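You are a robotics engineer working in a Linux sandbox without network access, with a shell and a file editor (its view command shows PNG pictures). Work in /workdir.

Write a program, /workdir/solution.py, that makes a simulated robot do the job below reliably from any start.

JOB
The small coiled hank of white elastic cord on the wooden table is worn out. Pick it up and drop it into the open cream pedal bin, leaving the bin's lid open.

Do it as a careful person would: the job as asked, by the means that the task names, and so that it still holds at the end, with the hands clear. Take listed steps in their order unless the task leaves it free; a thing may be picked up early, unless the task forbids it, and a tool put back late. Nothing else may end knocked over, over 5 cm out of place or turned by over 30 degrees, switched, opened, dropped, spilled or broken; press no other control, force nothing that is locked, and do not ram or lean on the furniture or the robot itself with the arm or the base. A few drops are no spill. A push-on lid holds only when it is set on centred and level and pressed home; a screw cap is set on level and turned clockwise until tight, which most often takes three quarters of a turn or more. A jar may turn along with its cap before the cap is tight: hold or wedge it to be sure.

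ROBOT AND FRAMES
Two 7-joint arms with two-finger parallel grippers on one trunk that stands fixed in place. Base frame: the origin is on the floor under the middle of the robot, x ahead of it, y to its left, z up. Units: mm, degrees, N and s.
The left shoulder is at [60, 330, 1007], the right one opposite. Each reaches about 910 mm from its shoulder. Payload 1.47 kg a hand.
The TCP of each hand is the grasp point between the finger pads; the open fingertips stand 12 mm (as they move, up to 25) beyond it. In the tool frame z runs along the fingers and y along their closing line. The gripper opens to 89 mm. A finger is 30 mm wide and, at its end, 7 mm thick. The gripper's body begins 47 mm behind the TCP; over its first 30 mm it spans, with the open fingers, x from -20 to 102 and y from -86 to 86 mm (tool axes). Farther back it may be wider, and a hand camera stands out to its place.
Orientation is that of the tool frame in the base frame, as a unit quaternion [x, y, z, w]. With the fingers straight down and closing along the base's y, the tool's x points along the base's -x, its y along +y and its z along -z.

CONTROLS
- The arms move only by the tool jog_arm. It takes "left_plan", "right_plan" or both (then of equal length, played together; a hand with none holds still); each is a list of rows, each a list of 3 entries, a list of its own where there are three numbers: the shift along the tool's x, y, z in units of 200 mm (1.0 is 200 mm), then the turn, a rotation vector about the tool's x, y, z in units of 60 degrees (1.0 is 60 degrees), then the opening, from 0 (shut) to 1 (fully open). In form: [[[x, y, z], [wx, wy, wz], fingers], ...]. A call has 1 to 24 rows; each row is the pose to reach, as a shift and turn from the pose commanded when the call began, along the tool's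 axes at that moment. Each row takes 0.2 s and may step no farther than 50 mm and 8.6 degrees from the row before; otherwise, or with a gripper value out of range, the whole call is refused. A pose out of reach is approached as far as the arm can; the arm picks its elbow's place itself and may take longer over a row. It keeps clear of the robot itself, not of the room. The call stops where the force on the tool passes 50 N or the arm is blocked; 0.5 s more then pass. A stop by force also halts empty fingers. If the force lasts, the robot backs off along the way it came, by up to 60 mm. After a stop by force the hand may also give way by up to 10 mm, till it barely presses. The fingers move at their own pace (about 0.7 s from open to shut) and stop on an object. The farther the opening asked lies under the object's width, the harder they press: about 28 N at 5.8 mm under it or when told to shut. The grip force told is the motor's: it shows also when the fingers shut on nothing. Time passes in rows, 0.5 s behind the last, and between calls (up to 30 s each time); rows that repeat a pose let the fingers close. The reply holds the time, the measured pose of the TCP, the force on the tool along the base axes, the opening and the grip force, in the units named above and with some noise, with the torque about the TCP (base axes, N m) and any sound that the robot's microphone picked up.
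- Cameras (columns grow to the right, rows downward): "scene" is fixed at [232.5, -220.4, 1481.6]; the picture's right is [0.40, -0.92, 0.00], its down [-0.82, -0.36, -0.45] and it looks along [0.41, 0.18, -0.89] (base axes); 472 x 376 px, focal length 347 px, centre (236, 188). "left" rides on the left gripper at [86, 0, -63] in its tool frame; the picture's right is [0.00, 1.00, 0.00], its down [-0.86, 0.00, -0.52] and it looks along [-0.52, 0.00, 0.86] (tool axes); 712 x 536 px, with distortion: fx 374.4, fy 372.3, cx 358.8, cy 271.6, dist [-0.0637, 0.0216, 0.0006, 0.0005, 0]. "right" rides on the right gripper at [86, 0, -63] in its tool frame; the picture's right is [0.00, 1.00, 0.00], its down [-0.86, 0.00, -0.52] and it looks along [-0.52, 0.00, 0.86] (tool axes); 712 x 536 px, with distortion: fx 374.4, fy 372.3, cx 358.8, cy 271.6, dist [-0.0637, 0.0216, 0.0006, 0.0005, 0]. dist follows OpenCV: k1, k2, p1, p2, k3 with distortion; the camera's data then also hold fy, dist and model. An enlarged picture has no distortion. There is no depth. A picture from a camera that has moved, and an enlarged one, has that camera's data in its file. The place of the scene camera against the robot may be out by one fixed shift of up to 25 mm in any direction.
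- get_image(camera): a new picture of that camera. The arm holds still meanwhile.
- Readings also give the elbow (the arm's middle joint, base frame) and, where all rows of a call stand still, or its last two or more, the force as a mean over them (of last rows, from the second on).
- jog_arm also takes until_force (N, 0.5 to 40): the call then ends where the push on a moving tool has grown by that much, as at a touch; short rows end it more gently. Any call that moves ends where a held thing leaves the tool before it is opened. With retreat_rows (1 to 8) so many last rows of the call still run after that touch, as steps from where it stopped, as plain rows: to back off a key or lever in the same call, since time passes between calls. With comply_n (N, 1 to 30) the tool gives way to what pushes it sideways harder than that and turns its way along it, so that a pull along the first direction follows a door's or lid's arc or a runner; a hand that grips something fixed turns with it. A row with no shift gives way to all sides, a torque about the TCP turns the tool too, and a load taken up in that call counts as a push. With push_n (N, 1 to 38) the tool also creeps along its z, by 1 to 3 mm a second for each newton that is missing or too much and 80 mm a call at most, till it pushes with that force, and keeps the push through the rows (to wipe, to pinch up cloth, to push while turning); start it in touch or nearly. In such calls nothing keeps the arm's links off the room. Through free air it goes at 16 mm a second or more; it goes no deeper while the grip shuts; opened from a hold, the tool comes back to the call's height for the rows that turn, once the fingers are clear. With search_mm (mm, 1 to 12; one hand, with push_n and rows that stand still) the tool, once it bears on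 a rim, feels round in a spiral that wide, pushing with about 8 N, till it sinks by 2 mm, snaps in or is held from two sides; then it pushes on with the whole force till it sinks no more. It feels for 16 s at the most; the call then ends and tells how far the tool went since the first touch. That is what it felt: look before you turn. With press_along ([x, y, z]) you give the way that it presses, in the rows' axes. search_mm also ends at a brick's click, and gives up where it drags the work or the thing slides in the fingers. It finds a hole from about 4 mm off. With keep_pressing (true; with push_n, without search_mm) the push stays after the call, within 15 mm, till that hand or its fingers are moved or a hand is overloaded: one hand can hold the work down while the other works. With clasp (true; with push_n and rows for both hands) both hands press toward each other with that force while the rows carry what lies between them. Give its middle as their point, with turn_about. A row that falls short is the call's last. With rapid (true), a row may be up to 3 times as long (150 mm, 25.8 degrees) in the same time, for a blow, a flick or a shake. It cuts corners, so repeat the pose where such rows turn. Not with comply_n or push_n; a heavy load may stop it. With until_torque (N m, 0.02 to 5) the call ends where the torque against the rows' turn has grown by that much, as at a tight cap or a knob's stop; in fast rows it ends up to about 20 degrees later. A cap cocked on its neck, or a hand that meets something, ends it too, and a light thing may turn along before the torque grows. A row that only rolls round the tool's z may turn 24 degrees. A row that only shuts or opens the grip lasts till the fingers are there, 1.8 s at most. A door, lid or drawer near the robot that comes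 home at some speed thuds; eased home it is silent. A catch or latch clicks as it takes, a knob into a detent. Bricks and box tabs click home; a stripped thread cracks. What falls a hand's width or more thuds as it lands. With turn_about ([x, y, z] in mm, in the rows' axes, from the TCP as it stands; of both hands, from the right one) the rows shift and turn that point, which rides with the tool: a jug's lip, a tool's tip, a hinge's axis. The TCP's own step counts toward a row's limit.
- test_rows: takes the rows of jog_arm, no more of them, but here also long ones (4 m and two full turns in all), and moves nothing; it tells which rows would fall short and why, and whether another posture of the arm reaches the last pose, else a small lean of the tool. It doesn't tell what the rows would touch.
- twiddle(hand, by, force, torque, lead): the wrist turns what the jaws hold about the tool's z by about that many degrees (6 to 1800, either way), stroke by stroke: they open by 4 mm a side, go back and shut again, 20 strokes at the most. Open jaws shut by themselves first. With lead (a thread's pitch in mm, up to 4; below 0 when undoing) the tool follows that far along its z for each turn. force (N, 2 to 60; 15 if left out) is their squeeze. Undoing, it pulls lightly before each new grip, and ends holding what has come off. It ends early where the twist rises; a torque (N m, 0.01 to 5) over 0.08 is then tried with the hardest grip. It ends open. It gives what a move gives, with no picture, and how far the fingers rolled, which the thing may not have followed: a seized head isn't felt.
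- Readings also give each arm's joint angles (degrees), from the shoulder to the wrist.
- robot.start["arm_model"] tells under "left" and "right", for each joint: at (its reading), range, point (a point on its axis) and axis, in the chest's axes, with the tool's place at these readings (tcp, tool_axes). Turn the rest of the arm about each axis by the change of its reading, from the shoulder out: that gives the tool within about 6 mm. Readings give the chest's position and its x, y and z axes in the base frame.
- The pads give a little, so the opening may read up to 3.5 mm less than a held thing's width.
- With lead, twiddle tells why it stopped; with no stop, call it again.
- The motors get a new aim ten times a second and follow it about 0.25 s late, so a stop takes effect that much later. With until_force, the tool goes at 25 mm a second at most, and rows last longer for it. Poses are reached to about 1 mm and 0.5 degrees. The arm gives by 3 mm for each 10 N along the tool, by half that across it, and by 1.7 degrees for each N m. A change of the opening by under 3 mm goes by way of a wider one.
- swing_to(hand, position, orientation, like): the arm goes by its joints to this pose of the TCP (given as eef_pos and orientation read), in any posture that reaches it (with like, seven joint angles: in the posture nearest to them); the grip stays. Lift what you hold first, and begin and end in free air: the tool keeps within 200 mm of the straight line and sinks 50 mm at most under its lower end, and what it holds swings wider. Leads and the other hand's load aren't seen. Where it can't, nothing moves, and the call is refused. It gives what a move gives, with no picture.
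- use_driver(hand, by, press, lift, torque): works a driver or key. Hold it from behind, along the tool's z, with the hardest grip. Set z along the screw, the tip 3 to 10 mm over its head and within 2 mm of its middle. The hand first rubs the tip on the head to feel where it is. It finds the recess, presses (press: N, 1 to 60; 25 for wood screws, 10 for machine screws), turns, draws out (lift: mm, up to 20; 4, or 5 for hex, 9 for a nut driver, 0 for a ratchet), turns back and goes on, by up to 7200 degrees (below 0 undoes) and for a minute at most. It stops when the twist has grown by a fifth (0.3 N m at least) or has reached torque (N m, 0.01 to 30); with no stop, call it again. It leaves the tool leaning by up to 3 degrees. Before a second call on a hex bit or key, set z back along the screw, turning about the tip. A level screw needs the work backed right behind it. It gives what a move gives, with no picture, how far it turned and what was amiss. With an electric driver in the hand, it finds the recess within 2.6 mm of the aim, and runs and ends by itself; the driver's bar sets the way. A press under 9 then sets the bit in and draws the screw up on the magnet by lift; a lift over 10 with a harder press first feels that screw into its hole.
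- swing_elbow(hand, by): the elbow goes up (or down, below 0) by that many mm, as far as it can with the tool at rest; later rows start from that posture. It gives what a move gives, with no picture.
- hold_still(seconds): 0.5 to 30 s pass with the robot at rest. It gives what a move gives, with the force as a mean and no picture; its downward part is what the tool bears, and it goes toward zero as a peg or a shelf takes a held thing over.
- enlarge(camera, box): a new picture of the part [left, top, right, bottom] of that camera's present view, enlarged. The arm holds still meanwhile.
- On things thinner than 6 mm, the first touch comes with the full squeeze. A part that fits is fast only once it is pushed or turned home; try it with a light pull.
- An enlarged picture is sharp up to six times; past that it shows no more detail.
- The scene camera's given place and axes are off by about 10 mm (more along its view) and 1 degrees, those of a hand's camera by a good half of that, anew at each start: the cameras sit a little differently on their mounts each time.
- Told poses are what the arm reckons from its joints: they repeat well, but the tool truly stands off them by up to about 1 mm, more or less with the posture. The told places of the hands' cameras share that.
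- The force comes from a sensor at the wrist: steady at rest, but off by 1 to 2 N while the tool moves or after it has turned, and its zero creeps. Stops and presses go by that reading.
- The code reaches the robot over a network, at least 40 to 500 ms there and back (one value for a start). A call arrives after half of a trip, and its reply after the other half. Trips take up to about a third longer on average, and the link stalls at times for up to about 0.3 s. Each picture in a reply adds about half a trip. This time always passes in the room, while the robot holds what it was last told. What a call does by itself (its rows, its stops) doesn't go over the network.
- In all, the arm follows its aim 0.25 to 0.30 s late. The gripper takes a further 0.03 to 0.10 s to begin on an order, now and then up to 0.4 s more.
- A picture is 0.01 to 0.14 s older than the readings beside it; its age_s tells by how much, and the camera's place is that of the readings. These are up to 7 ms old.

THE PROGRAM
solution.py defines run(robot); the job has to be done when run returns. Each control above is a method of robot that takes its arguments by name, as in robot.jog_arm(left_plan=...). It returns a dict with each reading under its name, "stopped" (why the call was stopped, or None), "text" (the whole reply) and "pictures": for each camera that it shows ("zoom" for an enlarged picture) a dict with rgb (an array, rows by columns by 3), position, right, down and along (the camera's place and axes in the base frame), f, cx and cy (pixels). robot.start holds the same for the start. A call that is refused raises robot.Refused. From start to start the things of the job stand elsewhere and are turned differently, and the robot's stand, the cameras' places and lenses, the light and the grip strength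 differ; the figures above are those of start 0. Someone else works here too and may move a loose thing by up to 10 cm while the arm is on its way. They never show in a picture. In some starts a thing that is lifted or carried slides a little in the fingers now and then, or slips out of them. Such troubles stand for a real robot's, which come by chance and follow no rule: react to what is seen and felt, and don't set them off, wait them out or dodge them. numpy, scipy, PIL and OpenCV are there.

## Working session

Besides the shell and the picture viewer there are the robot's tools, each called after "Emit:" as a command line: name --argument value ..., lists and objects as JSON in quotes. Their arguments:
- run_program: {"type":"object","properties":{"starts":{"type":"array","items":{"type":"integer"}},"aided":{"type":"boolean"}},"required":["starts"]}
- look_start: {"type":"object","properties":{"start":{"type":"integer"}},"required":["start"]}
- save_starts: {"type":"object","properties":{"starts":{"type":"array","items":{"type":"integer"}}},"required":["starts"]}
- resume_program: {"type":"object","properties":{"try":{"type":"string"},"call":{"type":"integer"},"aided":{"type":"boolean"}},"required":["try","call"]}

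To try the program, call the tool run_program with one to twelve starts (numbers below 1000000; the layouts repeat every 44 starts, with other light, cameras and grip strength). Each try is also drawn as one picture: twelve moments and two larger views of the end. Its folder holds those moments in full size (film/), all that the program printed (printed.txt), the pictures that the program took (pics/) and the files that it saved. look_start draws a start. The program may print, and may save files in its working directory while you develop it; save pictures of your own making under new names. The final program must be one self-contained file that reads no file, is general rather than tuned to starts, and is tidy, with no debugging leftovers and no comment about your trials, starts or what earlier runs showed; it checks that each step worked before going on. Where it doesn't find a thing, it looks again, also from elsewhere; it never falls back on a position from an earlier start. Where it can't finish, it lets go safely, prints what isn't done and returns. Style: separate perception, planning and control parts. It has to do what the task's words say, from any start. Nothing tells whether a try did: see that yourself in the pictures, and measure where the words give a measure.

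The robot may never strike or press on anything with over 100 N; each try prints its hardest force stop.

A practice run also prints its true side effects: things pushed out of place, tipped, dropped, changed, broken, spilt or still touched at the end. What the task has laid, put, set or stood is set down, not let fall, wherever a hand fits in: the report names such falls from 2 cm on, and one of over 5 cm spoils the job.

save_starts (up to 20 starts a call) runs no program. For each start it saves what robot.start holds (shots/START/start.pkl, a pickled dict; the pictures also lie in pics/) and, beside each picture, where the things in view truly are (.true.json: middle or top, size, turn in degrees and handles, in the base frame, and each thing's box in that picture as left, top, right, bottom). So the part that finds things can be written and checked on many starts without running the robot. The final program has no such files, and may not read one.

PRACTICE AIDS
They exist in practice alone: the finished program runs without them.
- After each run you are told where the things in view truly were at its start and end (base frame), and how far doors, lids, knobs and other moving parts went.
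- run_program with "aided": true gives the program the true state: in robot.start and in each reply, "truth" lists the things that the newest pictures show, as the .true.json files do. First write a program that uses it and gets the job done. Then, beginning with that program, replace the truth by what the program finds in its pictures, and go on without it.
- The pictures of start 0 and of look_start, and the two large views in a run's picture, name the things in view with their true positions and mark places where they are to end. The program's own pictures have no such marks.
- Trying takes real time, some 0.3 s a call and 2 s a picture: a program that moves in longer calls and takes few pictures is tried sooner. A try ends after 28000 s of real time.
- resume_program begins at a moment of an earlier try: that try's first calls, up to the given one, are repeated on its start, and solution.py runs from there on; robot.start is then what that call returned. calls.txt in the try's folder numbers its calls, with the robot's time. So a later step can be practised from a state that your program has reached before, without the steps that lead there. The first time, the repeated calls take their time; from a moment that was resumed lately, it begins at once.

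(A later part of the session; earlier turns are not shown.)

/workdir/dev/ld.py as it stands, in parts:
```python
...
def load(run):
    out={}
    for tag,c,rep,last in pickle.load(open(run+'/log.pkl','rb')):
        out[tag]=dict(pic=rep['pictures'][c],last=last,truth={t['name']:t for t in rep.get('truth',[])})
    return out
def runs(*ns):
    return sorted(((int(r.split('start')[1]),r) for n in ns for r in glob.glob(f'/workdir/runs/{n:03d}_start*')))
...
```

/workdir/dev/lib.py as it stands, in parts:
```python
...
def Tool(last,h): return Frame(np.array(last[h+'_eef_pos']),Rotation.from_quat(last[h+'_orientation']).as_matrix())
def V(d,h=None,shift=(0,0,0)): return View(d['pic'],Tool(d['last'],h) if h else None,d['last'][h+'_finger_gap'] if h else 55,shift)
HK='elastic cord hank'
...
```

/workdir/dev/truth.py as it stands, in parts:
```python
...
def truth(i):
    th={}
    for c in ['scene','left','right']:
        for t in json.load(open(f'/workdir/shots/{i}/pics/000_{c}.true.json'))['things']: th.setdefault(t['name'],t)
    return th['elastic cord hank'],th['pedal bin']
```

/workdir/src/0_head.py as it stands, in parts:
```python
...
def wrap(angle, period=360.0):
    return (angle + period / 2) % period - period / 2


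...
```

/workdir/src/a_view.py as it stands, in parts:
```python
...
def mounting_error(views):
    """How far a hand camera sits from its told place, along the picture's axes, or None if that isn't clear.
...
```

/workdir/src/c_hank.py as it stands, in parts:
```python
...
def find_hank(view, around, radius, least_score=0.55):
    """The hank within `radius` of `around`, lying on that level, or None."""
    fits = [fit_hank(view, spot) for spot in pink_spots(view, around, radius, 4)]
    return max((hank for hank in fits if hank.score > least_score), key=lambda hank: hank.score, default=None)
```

```bash
cd /workdir && cat dev/base.py dev/e14.py dev/e15.py dev/lib.py dev/ld.py dev/t7.py dev/t4.py
```

```text
import numpy as np, cv2, pickle
from scipy.spatial.transform import Rotation as Rot
np.set_printoptions(precision=1,suppress=True,linewidth=200)
SH={'left':np.array([60,330,1007.]),'right':np.array([60,-330,1007.])}
VERB=True
def orient(psi,th):
    return Rot.from_euler('ZY',[psi,-th],degrees=True).as_matrix()@np.diag([1,-1,-1.])
def stretch(hand,p,psi,th):
    z=orient(psi,th)[:,2]; v=SH[hand]-(np.array(p)-247*z); a=v@z; b=np.linalg.norm(v-a*z)
    return np.hypot(a,b-76)
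def azim(hand,p): return np.degrees(np.arctan2(p[1]-SH[hand][1],p[0]-SH[hand][0]))
def wrap(a): return (a+180)%360-180
class R:
    def __init__(s,robot):
        s.r=robot; s.last=robot.start; s.grip={'left':1.,'right':1.}; s.n=0; s.log=[]
        s.truth={t['name']:t for t in robot.start.get('truth',[])} if isinstance(robot.start.get('truth'),list) else robot.start.get('truth')
    def pose(s,h):
        p=np.array(s.last[h+'_eef_pos']); M=Rot.from_quat(s.last[h+'_orientation']).as_matrix()
        y=M[:,1]; psi=np.degrees(np.arctan2(y[0],-y[1]))
        ref=azim(h,p)+s.last[h+'_joint angles'][6]*(1 if h=='left' else -1); psi=ref+wrap(psi-ref)
        f=np.array([np.cos(np.radians(psi)),np.sin(np.radians(psi)),0]); th=np.degrees(np.arctan2(M[:,2]@f,-M[2,2]))
        return p,psi,th,M
    def go(s,h,p=None,psi=None,th=None,grip=None,step=40,hold=0,quiet=False,**kw):
        p0,psi0,th0,M=s.pose(h)
        p=p0 if p is None else np.array(p,float); psi=psi0 if psi is None else psi; th=th0 if th is None else th
        if grip is not None: s.grip[h]=grip
        n=int(max(1,np.ceil(np.linalg.norm(p-p0)/step),np.ceil(np.hypot(psi-psi0,th-th0)/7.5)))
        ws=[(p0+(p-p0)*k/n,orient(psi0+(psi-psi0)*k/n,th0+(th-th0)*k/n)) for k in range(1,n+1)]
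        ws+=[ws[-1]]*hold
        for k in range(0,len(ws),24):
            q,_,_,M=s.pose(h)
            if np.linalg.norm(ws[k][0]-q)>49 or Rot.from_matrix(M.T@ws[k][1]).magnitude()>np.radians(8.5): print('SHORT'); break
            rows=[[(M.T@(w-q)/200).tolist(),(Rot.from_matrix(M.T@N).as_rotvec(degrees=True)/60).tolist(),s.grip[h]] for w,N in ws[k:k+24]]
            s.last=s.r.jog_arm(**{h+'_plan':rows},**kw)
            s.extra()
            if s.last['stopped']: break
        q,a,b,_=s.pose(h); L=s.last
        if not quiet and VERB: print(f"t{L['time_s']} {h} want {p} {psi:.0f} {th:.0f} got {q} {a:.1f} {b:.1f} gap {L[h+'_finger_gap']} gf {L[h+'_grip_force']} F {L[h+'_force']} q {L[h+'_joint angles']} el {L[h+'_elbow']} stop {L['stopped']} pics {list(L.get('pictures',{}))}")
        return L
    def pic(s,c,tag=''):
        L=s.r.get_image(camera=c); s.log.append((tag,c,L,{k:v for k,v in s.last.items() if k!='pictures'})); return L
    def save(s): pickle.dump(s.log,open('log.pkl','wb'))
    def extra(s):
        for l in s.last['text'].split('\n'):
            if not l.startswith(('left_','right_','chest','time_s')) and 'joints allow' not in l: print('   >>',l)
    def path(s,h,ws,**kw):
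        q,_,_,M=s.pose(h)
        rows=[[(M.T@(w-q)/200).tolist(),(Rot.from_matrix(M.T@N).as_rotvec(degrees=True)/60).tolist(),s.grip[h]] for w,N in ws]
        s.last=s.r.jog_arm(**{h+'_plan':rows},**kw); return s.last
    def to(s,h,p,N,step=40,**kw):
        q,_,_,M=s.pose(h); v=Rot.from_matrix(M.T@N).as_rotvec()
        n=int(max(1,np.ceil(np.linalg.norm(p-q)/step),np.ceil(np.degrees(np.linalg.norm(v))/7.5)))
        return s.path(h,[(q+(p-q)*k/n,M@Rot.from_rotvec(v*k/n).as_matrix()) for k in range(1,n+1)][:24],**kw)
def fwd(psi): return np.array([np.cos(np.radians(psi)),np.sin(np.radians(psi)),0])
def gp(H,psi,th):
    t=np.tan(np.radians(max(th,1e-3))); c=(min(30,3.5/t)-3.5*t)/2
    return np.array([H[0],H[1],750])-fwd(psi)*c-orient(psi,th)@[-15,0,25]
def swing(r,h,p,psi,th):
    az=azim(h,p); sg=1 if h=='left' else -1
    r.last=r.r.swing_to(hand=h,position=[float(v) for v in p],orientation=Rot.from_matrix(orient(psi,th)).as_quat().tolist(),like=[-sg*az,15,0,105,0,55,sg*wrap(psi-az)])
    if r.last['stopped']: print('swing stopped',r.last['stopped'])
def tr(L,n):
    for t in L.get('truth',[]):
        if t['name']==n: return t
def zoom(r,c,pic,P,mm,tag):
    d=P-pic['position']; z=d@pic['along']; u=pic['cx']+pic['f']*(d@pic['right'])/z; v=pic['cy']+pic['f']*(d@pic['down'])/z
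    h,w=pic['rgb'].shape[:2]; a=w/12; b=h/12
    u=np.clip(u,a,w-a); v=np.clip(v,b,h-b)
    L=r.r.enlarge(camera=c,box=[int(u-a),int(v-b),int(u+a),int(v+b)]); r.log.append((tag,'zoom',L,{k:v for k,v in r.last.items() if k!='pictures'}))
def pair(r,h,T,z,tag):
    az=azim(h,T); P=np.array([T[0],T[1],z])-fwd(az)*60
    while stretch(h,P,az,31)>600: P-=fwd(az)*10
    swing(r,h,P-fwd(az+90)*30,az,31); r.pic(h,tag+'A')
    r.go(h,P+fwd(az+90)*30,az,31); return r.pic(h,tag+'B')
VERB=False
def run(robot):
    r=R(robot); r.extra=lambda:None
    hk=r.truth['elastic cord hank']; H=np.array(hk['centre']); B=np.array(r.truth['pedal bin']['centre'])
    park=lambda h: swing(r,h,np.array([330,(1 if h=='left' else -1)*600,1100.]),45 if h=='left' else -45,0)
    park('left'); park('right')
    L=r.pic('scene','parked'); hk=tr(L,hk['name']) or hk; H=np.array(hk['centre'])
    zoom(r,'scene',L['pictures']['scene'],H,0,'szoom')
    pair(r,'right',B,1000,'bin'); park('right')
    h='left'; L=pair(r,h,H,1100,'hank'); hk=tr(L,hk['name']) or hk; H=np.array(hk['centre'])
    zoom(r,h,L['pictures'][h],H,0,'hzoom')
    psi=azim(h,H); th=next((t for t in range(0,61,5) if stretch(h,gp(H,psi,t),psi,t)<636),60)
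    if B[0] in (340,581) and H[1]>300: psi-=40; th=0
    G=gp(H,psi,th)
    r.go(h,G+[0,0,200],psi,th+10,grip=.62)
    r.go(h,G+[0,0,45],psi,th); hk=tr(r.pic(h,'pre'),hk['name']) or hk
    if np.linalg.norm(np.array(hk['centre'])-H)<3:
        r.go(h,G+[0,0,12]); r.go(h,G-[0,0,8],psi,th,until_force=3,step=3); r.pic(h,'touch')
        r.go(h,G+[0,0,45])
    r.save()
def fwd(psi): return np.array([np.cos(np.radians(psi)),np.sin(np.radians(psi)),0])
def gp(H,psi,th):
    t=np.tan(np.radians(max(th,1e-3))); c=(min(30,3.5/t)-3.5*t)/2
    return np.array([H[0],H[1],750])-fwd(psi)*c-orient(psi,th)@[-15,0,25]
def swing(r,h,p,psi,th):
    az=azim(h,p); sg=1 if h=='left' else -1
    r.last=r.r.swing_to(hand=h,position=[float(v) for v in p],orientation=Rot.from_matrix(orient(psi,th)).as_quat().tolist(),like=[-sg*az,15,0,105,0,55,sg*wrap(psi-az)])
VERB=False
def run(robot):
    r=R(robot); r.extra=lambda:None; h='left'
    hk=r.truth['elastic cord hank']; H=np.array(hk['centre'])
    swing(r,'right',np.array([330,-600,1100.]),-45,0)
    swing(r,h,np.array([H[0]-30,H[1],900]),azim(h,H),15)
    t=robot.test_rows(left_plan=[[[0,0,.2],[0,0,0],1],[[2,0,0],[0,0,0],1],[[0,0,0],[0,0,0],1]]); print({k:v for k,v in t.items()})
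    t=robot.test_rows(left_plan=[[[0,0,.2],[0,0,0],1]]); print({k:v for k,v in t.items()})
    az=azim(h,H); psi=az+(hk['yaw']+62+90-az+90)%180-90; G=gp(H,psi,0)
    r.go(h,G+[0,0,16],psi,0,grip=.62); r.go(h,G-[0,0,8],psi,0,until_force=3,step=3); r.go(h,r.pose(h)[0]+[0,0,3.2],psi,0)
    for g in (31,27.5,26.5,26,25.5,25,24.5,24,23,22,26,25,24.5,24,24.5,25,25.5):
        L=r.go(h,grip=g/88.9,hold=3); print(g,L['time_s'],L[h+'_finger_gap'],L[h+'_grip_force'],L[h+'_force'][2],L['stopped'])
    r.go(h,grip=.62,hold=3); r.go(h,r.pose(h)[0]+[0,0,50])
from ld import *
import time
for f in sorted(glob.glob('/workdir/src/[0a-q]*.py')): exec(compile(open(f).read(),f,'exec'))
def Tool(last,h): return Frame(np.array(last[h+'_eef_pos']),Rotation.from_quat(last[h+'_orientation']).as_matrix())
def V(d,h=None,shift=(0,0,0)): return View(d['pic'],Tool(d['last'],h) if h else None,d['last'][h+'_finger_gap'] if h else 55,shift)
HK='elastic cord hank'
def draw(T,plan=None,hank=None,s=3):
    c=cv2.applyColorMap(np.interp(T.top,[0,700,740,770,1000],[0,70,100,180,255]).astype(np.uint8),cv2.COLORMAP_TURBO)[:,:,::-1].copy()
    c[T.table&~T.bare]=c[T.table&~T.bare]*.6
    c=cv2.resize(c,None,fx=s,fy=s,interpolation=cv2.INTER_NEAREST)
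    px=lambda p:(int((p[1]-T.CORNER[1]+5)/10*s),int((p[0]-T.CORNER[0]+5)/10*s))
    if plan:
        for p in plan.poses: cv2.line(c,px(p.tip),px(p.tip+level(p.heading)*(15+p.tilt*2)),(255,255,255),1); cv2.circle(c,px(p.tip),2,(255,0,0),-1)
    return np.ascontiguousarray(c[::-1,::-1][20*s:-10*s,15*s:-30*s])
import pickle,glob,numpy as np,cv2,sys
sys.path.insert(0,'/workdir'); sys.path.insert(0,'/workdir/dev')
from mont import mont
from truth import truth
np.set_printoptions(precision=1,suppress=True,linewidth=200)
def load(run):
    out={}
    for tag,c,rep,last in pickle.load(open(run+'/log.pkl','rb')):
        out[tag]=dict(pic=rep['pictures'][c],last=last,truth={t['name']:t for t in rep.get('truth',[])})
    return out
def runs(*ns):
    return sorted(((int(r.split('start')[1]),r) for n in ns for r in glob.glob(f'/workdir/runs/{n:03d}_start*')))
def save(name,ts,n,w,h): cv2.imwrite(f'/workdir/view/{name}.png',mont([np.ascontiguousarray(t[:,:,::-1]) for t in ts],n,w,h))
def label(im,s):
    im=np.ascontiguousarray(im).copy(); cv2.putText(im,str(s),(4,18),0,.55,(0,255,0),2); return im
from lib import *
ts=[]
for i,r in runs(25):
    D=load(r); T=truth(i)[1]
    sh=mounting_error([V(D[k],'left') for k in ('pre','touch') if k in D])
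    Bv=V(D['binB'],'right'); Pb=stereo_points(Bv,V(D['binA'],'right')); b=confirm_bin(bin_mouths(Bv,np.array(T['centre']),150,.5)[0],Pb)
    Hv=V(D['hankB'],'left',sh); Ph=stereo_points(Hv,V(D['hankA'],'left',sh))
    h=find_hank(Hv,np.array(D['hankB']['truth'][HK]['centre']),300); g=ground_under(Ph,h.centre); h=find_hank(Hv,at_height(h.centre,g+3.5),40)
    t=time.time(); te=Terrain([Pb,Ph],b,g); t1=time.time(); p=plan_job(h,te,'left')
    print(i,sh,'ground',round(g,1),'lid',b.lid_side,f'{t1-t:.1f}s {time.time()-t1:.1f}s',p and (p.hand,p.next_hand,round(p.cost,2),len(p.poses),'grasp',int(p.poses[0].heading),int(p.poses[0].tilt),'off',int(wrap(p.poses[0].heading+90-h.yaw-62,180)),'end',p.poses[-1].tip,int(p.poses[-1].heading),int(p.poses[-1].tilt)))
    ts.append(label(draw(te,p),i))
save('a',ts,4,465,330)
from lib import *
ts=[];E={}
for i,r in runs(25):
    D=load(r); t=time.time(); sh=mounting_error([V(D[k],'left') for k in ('pre','touch') if k in D]); out=f'{i} {sh} {time.time()-t:.1f}s'
    for k in ('szoom','hankB','hzoom','pre','touch'):
        if k not in D or HK not in D[k]['truth']: continue
        v=V(D[k],'left' if k in('pre','touch') else None,sh if k!='szoom' else (0,0,0)); T=D[k]['truth'][HK]; C=np.array(T['centre'])+[0,0,.5]
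        h=find_hank(v,C,130)
        if h is None: out+=f" | {k} NONE {C}"; ts.append(label(v.rgb,k)); continue
        e=(h.centre-C); M=Tool(D[k]['last'],'left').axes; y=M[:,1]; f=np.cross(y,[0,0,-1.]); 
        out+=f" | {k} {e@f:.1f} {e@y:.1f} {wrap(h.yaw-T['yaw']):.0f} {h.side} {h.score:.2f}"; E.setdefault(k,[]).append((e@f,e@y))
        if k=='touch':
            im=v.rgb.copy(); 
            for p in v.project(np.c_[h.place(HANK_OUTLINE),np.full(len(HANK_OUTLINE),C[2])]): cv2.circle(im,tuple(int(a) for a in p),2,(0,255,0),-1)
            g=level_grid(C,150,1.); m=v.shows_fingers(g); px=v.project(g[m^ndimage.binary_erosion(m)]).astype(int); px=px[(px>0).all(1)&(px<v.size).all(1)]; im[px[:,1],px[:,0]]=(255,0,0)
            ts.append(label(im[270:,110:610],i))
    print(out)
for k,e in E.items(): print(k,np.mean(e,0),np.std(e,0))
save('a',ts,3,500,266)
```

View /workdir/start0/pics/000_scene.png

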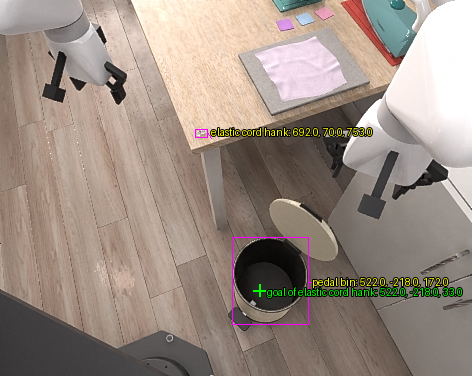

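```bash
cd /workdir && cat > dev/t4.py <<'E'
from lib import *
E={}
for i,r in runs(25):
    D=load(r); t=time.time(); sh=mounting_error([V(D[k],'left') for k in ('pre','touch') if k in D]); out=f'{i} {sh} {time.time()-t:.1f}s'
    for k in ('szoom','hankB','hzoom','pre','touch'):
        if k not in D or HK not in D[k]['truth']: continue
        v=V(D[k],'left' if k in('pre','touch') else None,sh if k!='szoom' else (0,0,0)); T=D[k]['truth'][HK]; C=np.array(T['centre'])+[0,0,.5]
        h=find_hank(v,C,130)
        if h is None: out+=f" | {k} NONE {C}"; continue
        e=(h.centre-C); M=Tool(D[k]['last'],'left').axes; y=M[:,1]; f=np.cross(y,[0,0,-1.]); 
        out+=f" | {k} {e@f:.1f} {e@y:.1f} {wrap(h.yaw-T['yaw']):.0f} {h.side} {h.score:.2f}"; E.setdefault(k,[]).append((e@f,e@y))
    print(out)
for k,e in E.items(): print(k,np.mean(e,0),np.std(e,0))
E
cd dev && python t4.py; cat truth.py; cat ../mont.py; python -c "
from truth import truth
import pickle
for i in range(30):
    t=truth(i); print(i,[ (x['name'][:8],[round(v) for v in x['centre']],round(x['yaw'])) for x in t if x])
"; ls ../runs/025_start0; cat ../runs/025_start0/calls.txt | head
```

```text
0 [-0.3  2.4  2.7] 0.2s | szoom -11.3 -11.4 3 1 0.77 | hankB -3.0 1.0 -3 1 0.79 | hzoom -4.0 1.7 3 1 0.85 | pre -1.1 0.2 5 1 0.82 | touch 0.0 -1.0 5 1 0.79
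1 [ 1.4  0.7 -3.2] 0.1s | szoom 16.6 -11.4 0 1 0.83 | hankB 1.4 -2.6 0 1 0.82 | hzoom 1.3 -1.9 2 1 0.88 | pre -0.1 -0.2 0 1 0.86 | touch 0.4 -0.1 0 1 0.84
3 [1.7 3.6 9.6] 0.2s | szoom 4.7 -15.2 2 1 0.83 | hankB -0.4 1.0 -4 1 0.81 | hzoom -1.1 1.8 2 1 0.87 | pre -1.5 -0.7 2 1 0.85 | touch -1.2 -0.7 2 1 0.80
4 [2.6 4.8 9.3] 0.1s | szoom 19.6 10.8 0 1 0.86 | hankB -0.1 -5.3 0 1 0.82 | hzoom -0.5 -4.4 2 1 0.88 | pre -0.3 -0.2 0 1 0.85 | touch 0.1 0.5 -4 1 0.84
6 [6.  4.3 1.4] 0.2s | szoom -14.8 -33.6 0 1 0.84 | hankB -1.9 -4.5 2 1 0.78 | hzoom -2.3 -3.8 2 1 0.86 | pre -1.4 -1.0 2 1 0.84 | touch -0.9 -0.1 2 1 0.81
7 [ 1.7 -1.9  5. ] 0.2s | szoom -0.7 13.5 -1 1 0.87 | hankB -3.6 -1.1 1 1 0.80 | hzoom -4.7 -0.7 1 1 0.87 | pre -2.0 -0.3 1 1 0.84
8 [ 7.9  0.5 -5.3] 0.2s | szoom 21.5 -1.3 2 1 0.85 | hankB 0.4 -1.0 0 1 0.76 | hzoom -0.0 0.1 0 1 0.85 | pre -1.3 -0.3 -2 1 0.81 | touch -0.5 0.0 -2 1 0.77
12 [1.9 3.8 2.4] 0.1s | szoom 5.9 7.4 5 1 0.79 | hankB -3.6 -3.4 5 1 0.75 | hzoom -3.8 -2.6 1 1 0.84 | pre -1.8 -1.1 5 1 0.79 | touch -1.0 -0.9 1 1 0.73
13 [4.8 6.9 6. ] 0.2s | szoom 2.6 -25.8 -2 1 0.84 | hankB 2.2 1.1 0 1 0.82 | hzoom 1.4 1.0 0 1 0.89 | pre 0.2 0.3 0 1 0.84 | touch 0.8 0.6 0 1 0.81
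15 [ 4.5  3.1 -3.6] 0.1s | szoom -15.5 -9.5 1 1 0.87 | hankB -5.5 -2.5 1 1 0.84 | hzoom -5.8 -2.0 3 1 0.90 | pre -2.3 -0.2 3 1 0.84 | touch NONE [428.  219.  753.5]
16 [-2.7 -1.   1.9] 0.2s | szoom 15.2 6.9 2 1 0.84 | hankB -0.7 2.8 2 1 0.83 | hzoom -1.6 3.4 0 1 0.88 | pre -0.9 0.8 0 1 0.88 | touch -1.0 0.2 0 1 0.89
18 [-5.3  2.4  0.5] 0.2s | szoom -17.3 -0.8 1 1 0.81 | hankB -1.0 -2.7 1 1 0.77 | hzoom -1.5 -1.9 1 1 0.86 | pre -0.3 0.0 1 1 0.81 | touch 0.5 -0.6 1 1 0.77
szoom [ 2.2 -5.9] [13.7 14. ]
hankB [-1.3 -1.4] [2.1 2.4]
hzoom [-1.9 -0.8] [2.2 2.3]
pre [-1.1 -0.2] [0.8 0.5]
touch [-0.3 -0.2] [0.7 0.5]
import json
def truth(i):
    th={}
    for c in ['scene','left','right']:
        for t in json.load(open(f'/workdir/shots/{i}/pics/000_{c}.true.json'))['things']: th.setdefault(t['name'],t)
    return th['elastic cord hank'],th['pedal bin']
import pickle,json,sys,cv2,numpy as np
def tile(i,c):
    s=pickle.load(open(f'shots/{i}/start.pkl','rb'))
    im=np.ascontiguousarray(s['pictures'][c]['rgb'][:,:,::-1])
    for t in json.load(open(f'shots/{i}/pics/000_{c}.true.json'))['things']:
        if 'box' in t and t['name'].startswith('elastic'):
            b=t['box']; cv2.rectangle(im,(b[0]-8,b[1]-8),(b[2]+8,b[3]+8),(255,0,255),1)
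    cv2.putText(im,f'{i} {im.shape[1]}x{im.shape[0]}',(5,20),0,0.6,(0,255,0),2)
    return im
def mont(ts,n,w,h):
    ts=[cv2.resize(t,(w,h)) if t.shape[:2]!=(h,w) else t for t in ts]
    while len(ts)%n: ts.append(np.zeros_like(ts[0]))
    return np.vstack([np.hstack(ts[k:k+n]) for k in range(0,len(ts),n)])
if __name__=='__main__':
    for k in range(0,30,12):
        cv2.imwrite(f'view/scene{k}.png',mont([tile(i,'scene') for i in range(k,min(30,k+12))],4,472,376))
0 [('elastic ', [692, 70, 753], -63), ('pedal bi', [522, -218, 172], -109)]
1 [('elastic ', [675, 309, 753], -128), ('pedal bi', [340, -431, 172], 28)]
2 [('elastic ', [627, -39, 753], -151), ('pedal bi', [407, -91, 172], 49)]
3 [('elastic ', [464, 632, 753], -26), ('pedal bi', [581, -58, 172], 77)]
4 [('elastic ', [760, 83, 753], -160), ('pedal bi', [508, -185, 172], -131)]
5 [('elastic ', [825, 250, 753], 1), ('pedal bi', [373, -226, 172], -91)]
6 [('elastic ', [718, 149, 753], -60), ('pedal bi', [619, -290, 172], -144)]
7 [('elastic ', [790, 117, 753], 177), ('pedal bi', [438, -137, 172], -73)]
8 [('elastic ', [735, 210, 753], -162), ('pedal bi', [682, -163, 172], -65)]
9 [('elastic ', [748, 154, 753], 166), ('pedal bi', [569, -218, 172], 22)]
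10 [('elastic ', [745, 79, 753], 104), ('pedal bi', [423, -79, 172], 70)]
11 [('elastic ', [600, 325, 753], 13), ('pedal bi', [514, -362, 172], 134)]
12 [('elastic ', [821, 285, 753], -13), ('pedal bi', [416, -187, 172], -79)]
13 [('elastic ', [759, 61, 753], 98), ('pedal bi', [729, -303, 172], 151)]
14 [('elastic ', [728, 27, 753], 136), ('pedal bi', [581, -199, 172], -85)]
15 [('elastic ', [452, 266, 753], 1), ('pedal bi', [531, -401, 172], 128)]
16 [('elastic ', [909, 168, 753], -164), ('pedal bi', [606, -255, 172], -69)]
17 [('elastic ', [906, 287, 753], -4), ('pedal bi', [465, -297, 172], 87)]
18 [('elastic ', [791, 227, 753], 121), ('pedal bi', [397, 86, 172], 10)]
19 [('elastic ', [798, 105, 753], 140), ('pedal bi', [560, -130, 172], 112)]
20 [('elastic ', [735, 221, 753], -144), ('pedal bi', [501, -143, 172], 117)]
21 [('elastic ', [737, 348, 753], -48), ('pedal bi', [433, -171, 172], -109)]
22 [('elastic ', [832, 256, 753], -76), ('pedal bi', [518, -262, 172], 105)]
23 [('elastic ', [536, 265, 753], -23), ('pedal bi', [630, -326, 172], -176)]
24 [('elastic ', [722, 100, 753], 99), ('pedal bi', [485, -338, 172], -56)]
25 [('elastic ', [825, 91, 753], -92), ('pedal bi', [445, 97, 172], 38)]
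26 [('elastic ', [597, 297, 753], -68), ('pedal bi', [562, -303, 172], -84)]
27 [('elastic ', [764, 58, 753], -168), ('pedal bi', [552, -112, 172], 20)]
28 [('elastic ', [783, 125, 753], -36), ('pedal bi', [381, 67, 172], 56)]
29 [('elastic ', [747, 6, 753], -54), ('pedal bi', [414, -225, 172], -3)]
calls.txt
film
film.png
log.pkl
pics
printed.txt
solution.py
1 4.1 s swing_to
2 8.0 s swing_to
3 8.2 s get_image
4 8.5 s enlarge
5 10.6 s swing_to
6 10.8 s get_image
7 12.1 s jog_arm
8 12.3 s get_image
9 15.2 s swing_to
10 17.5 s swing_to
```

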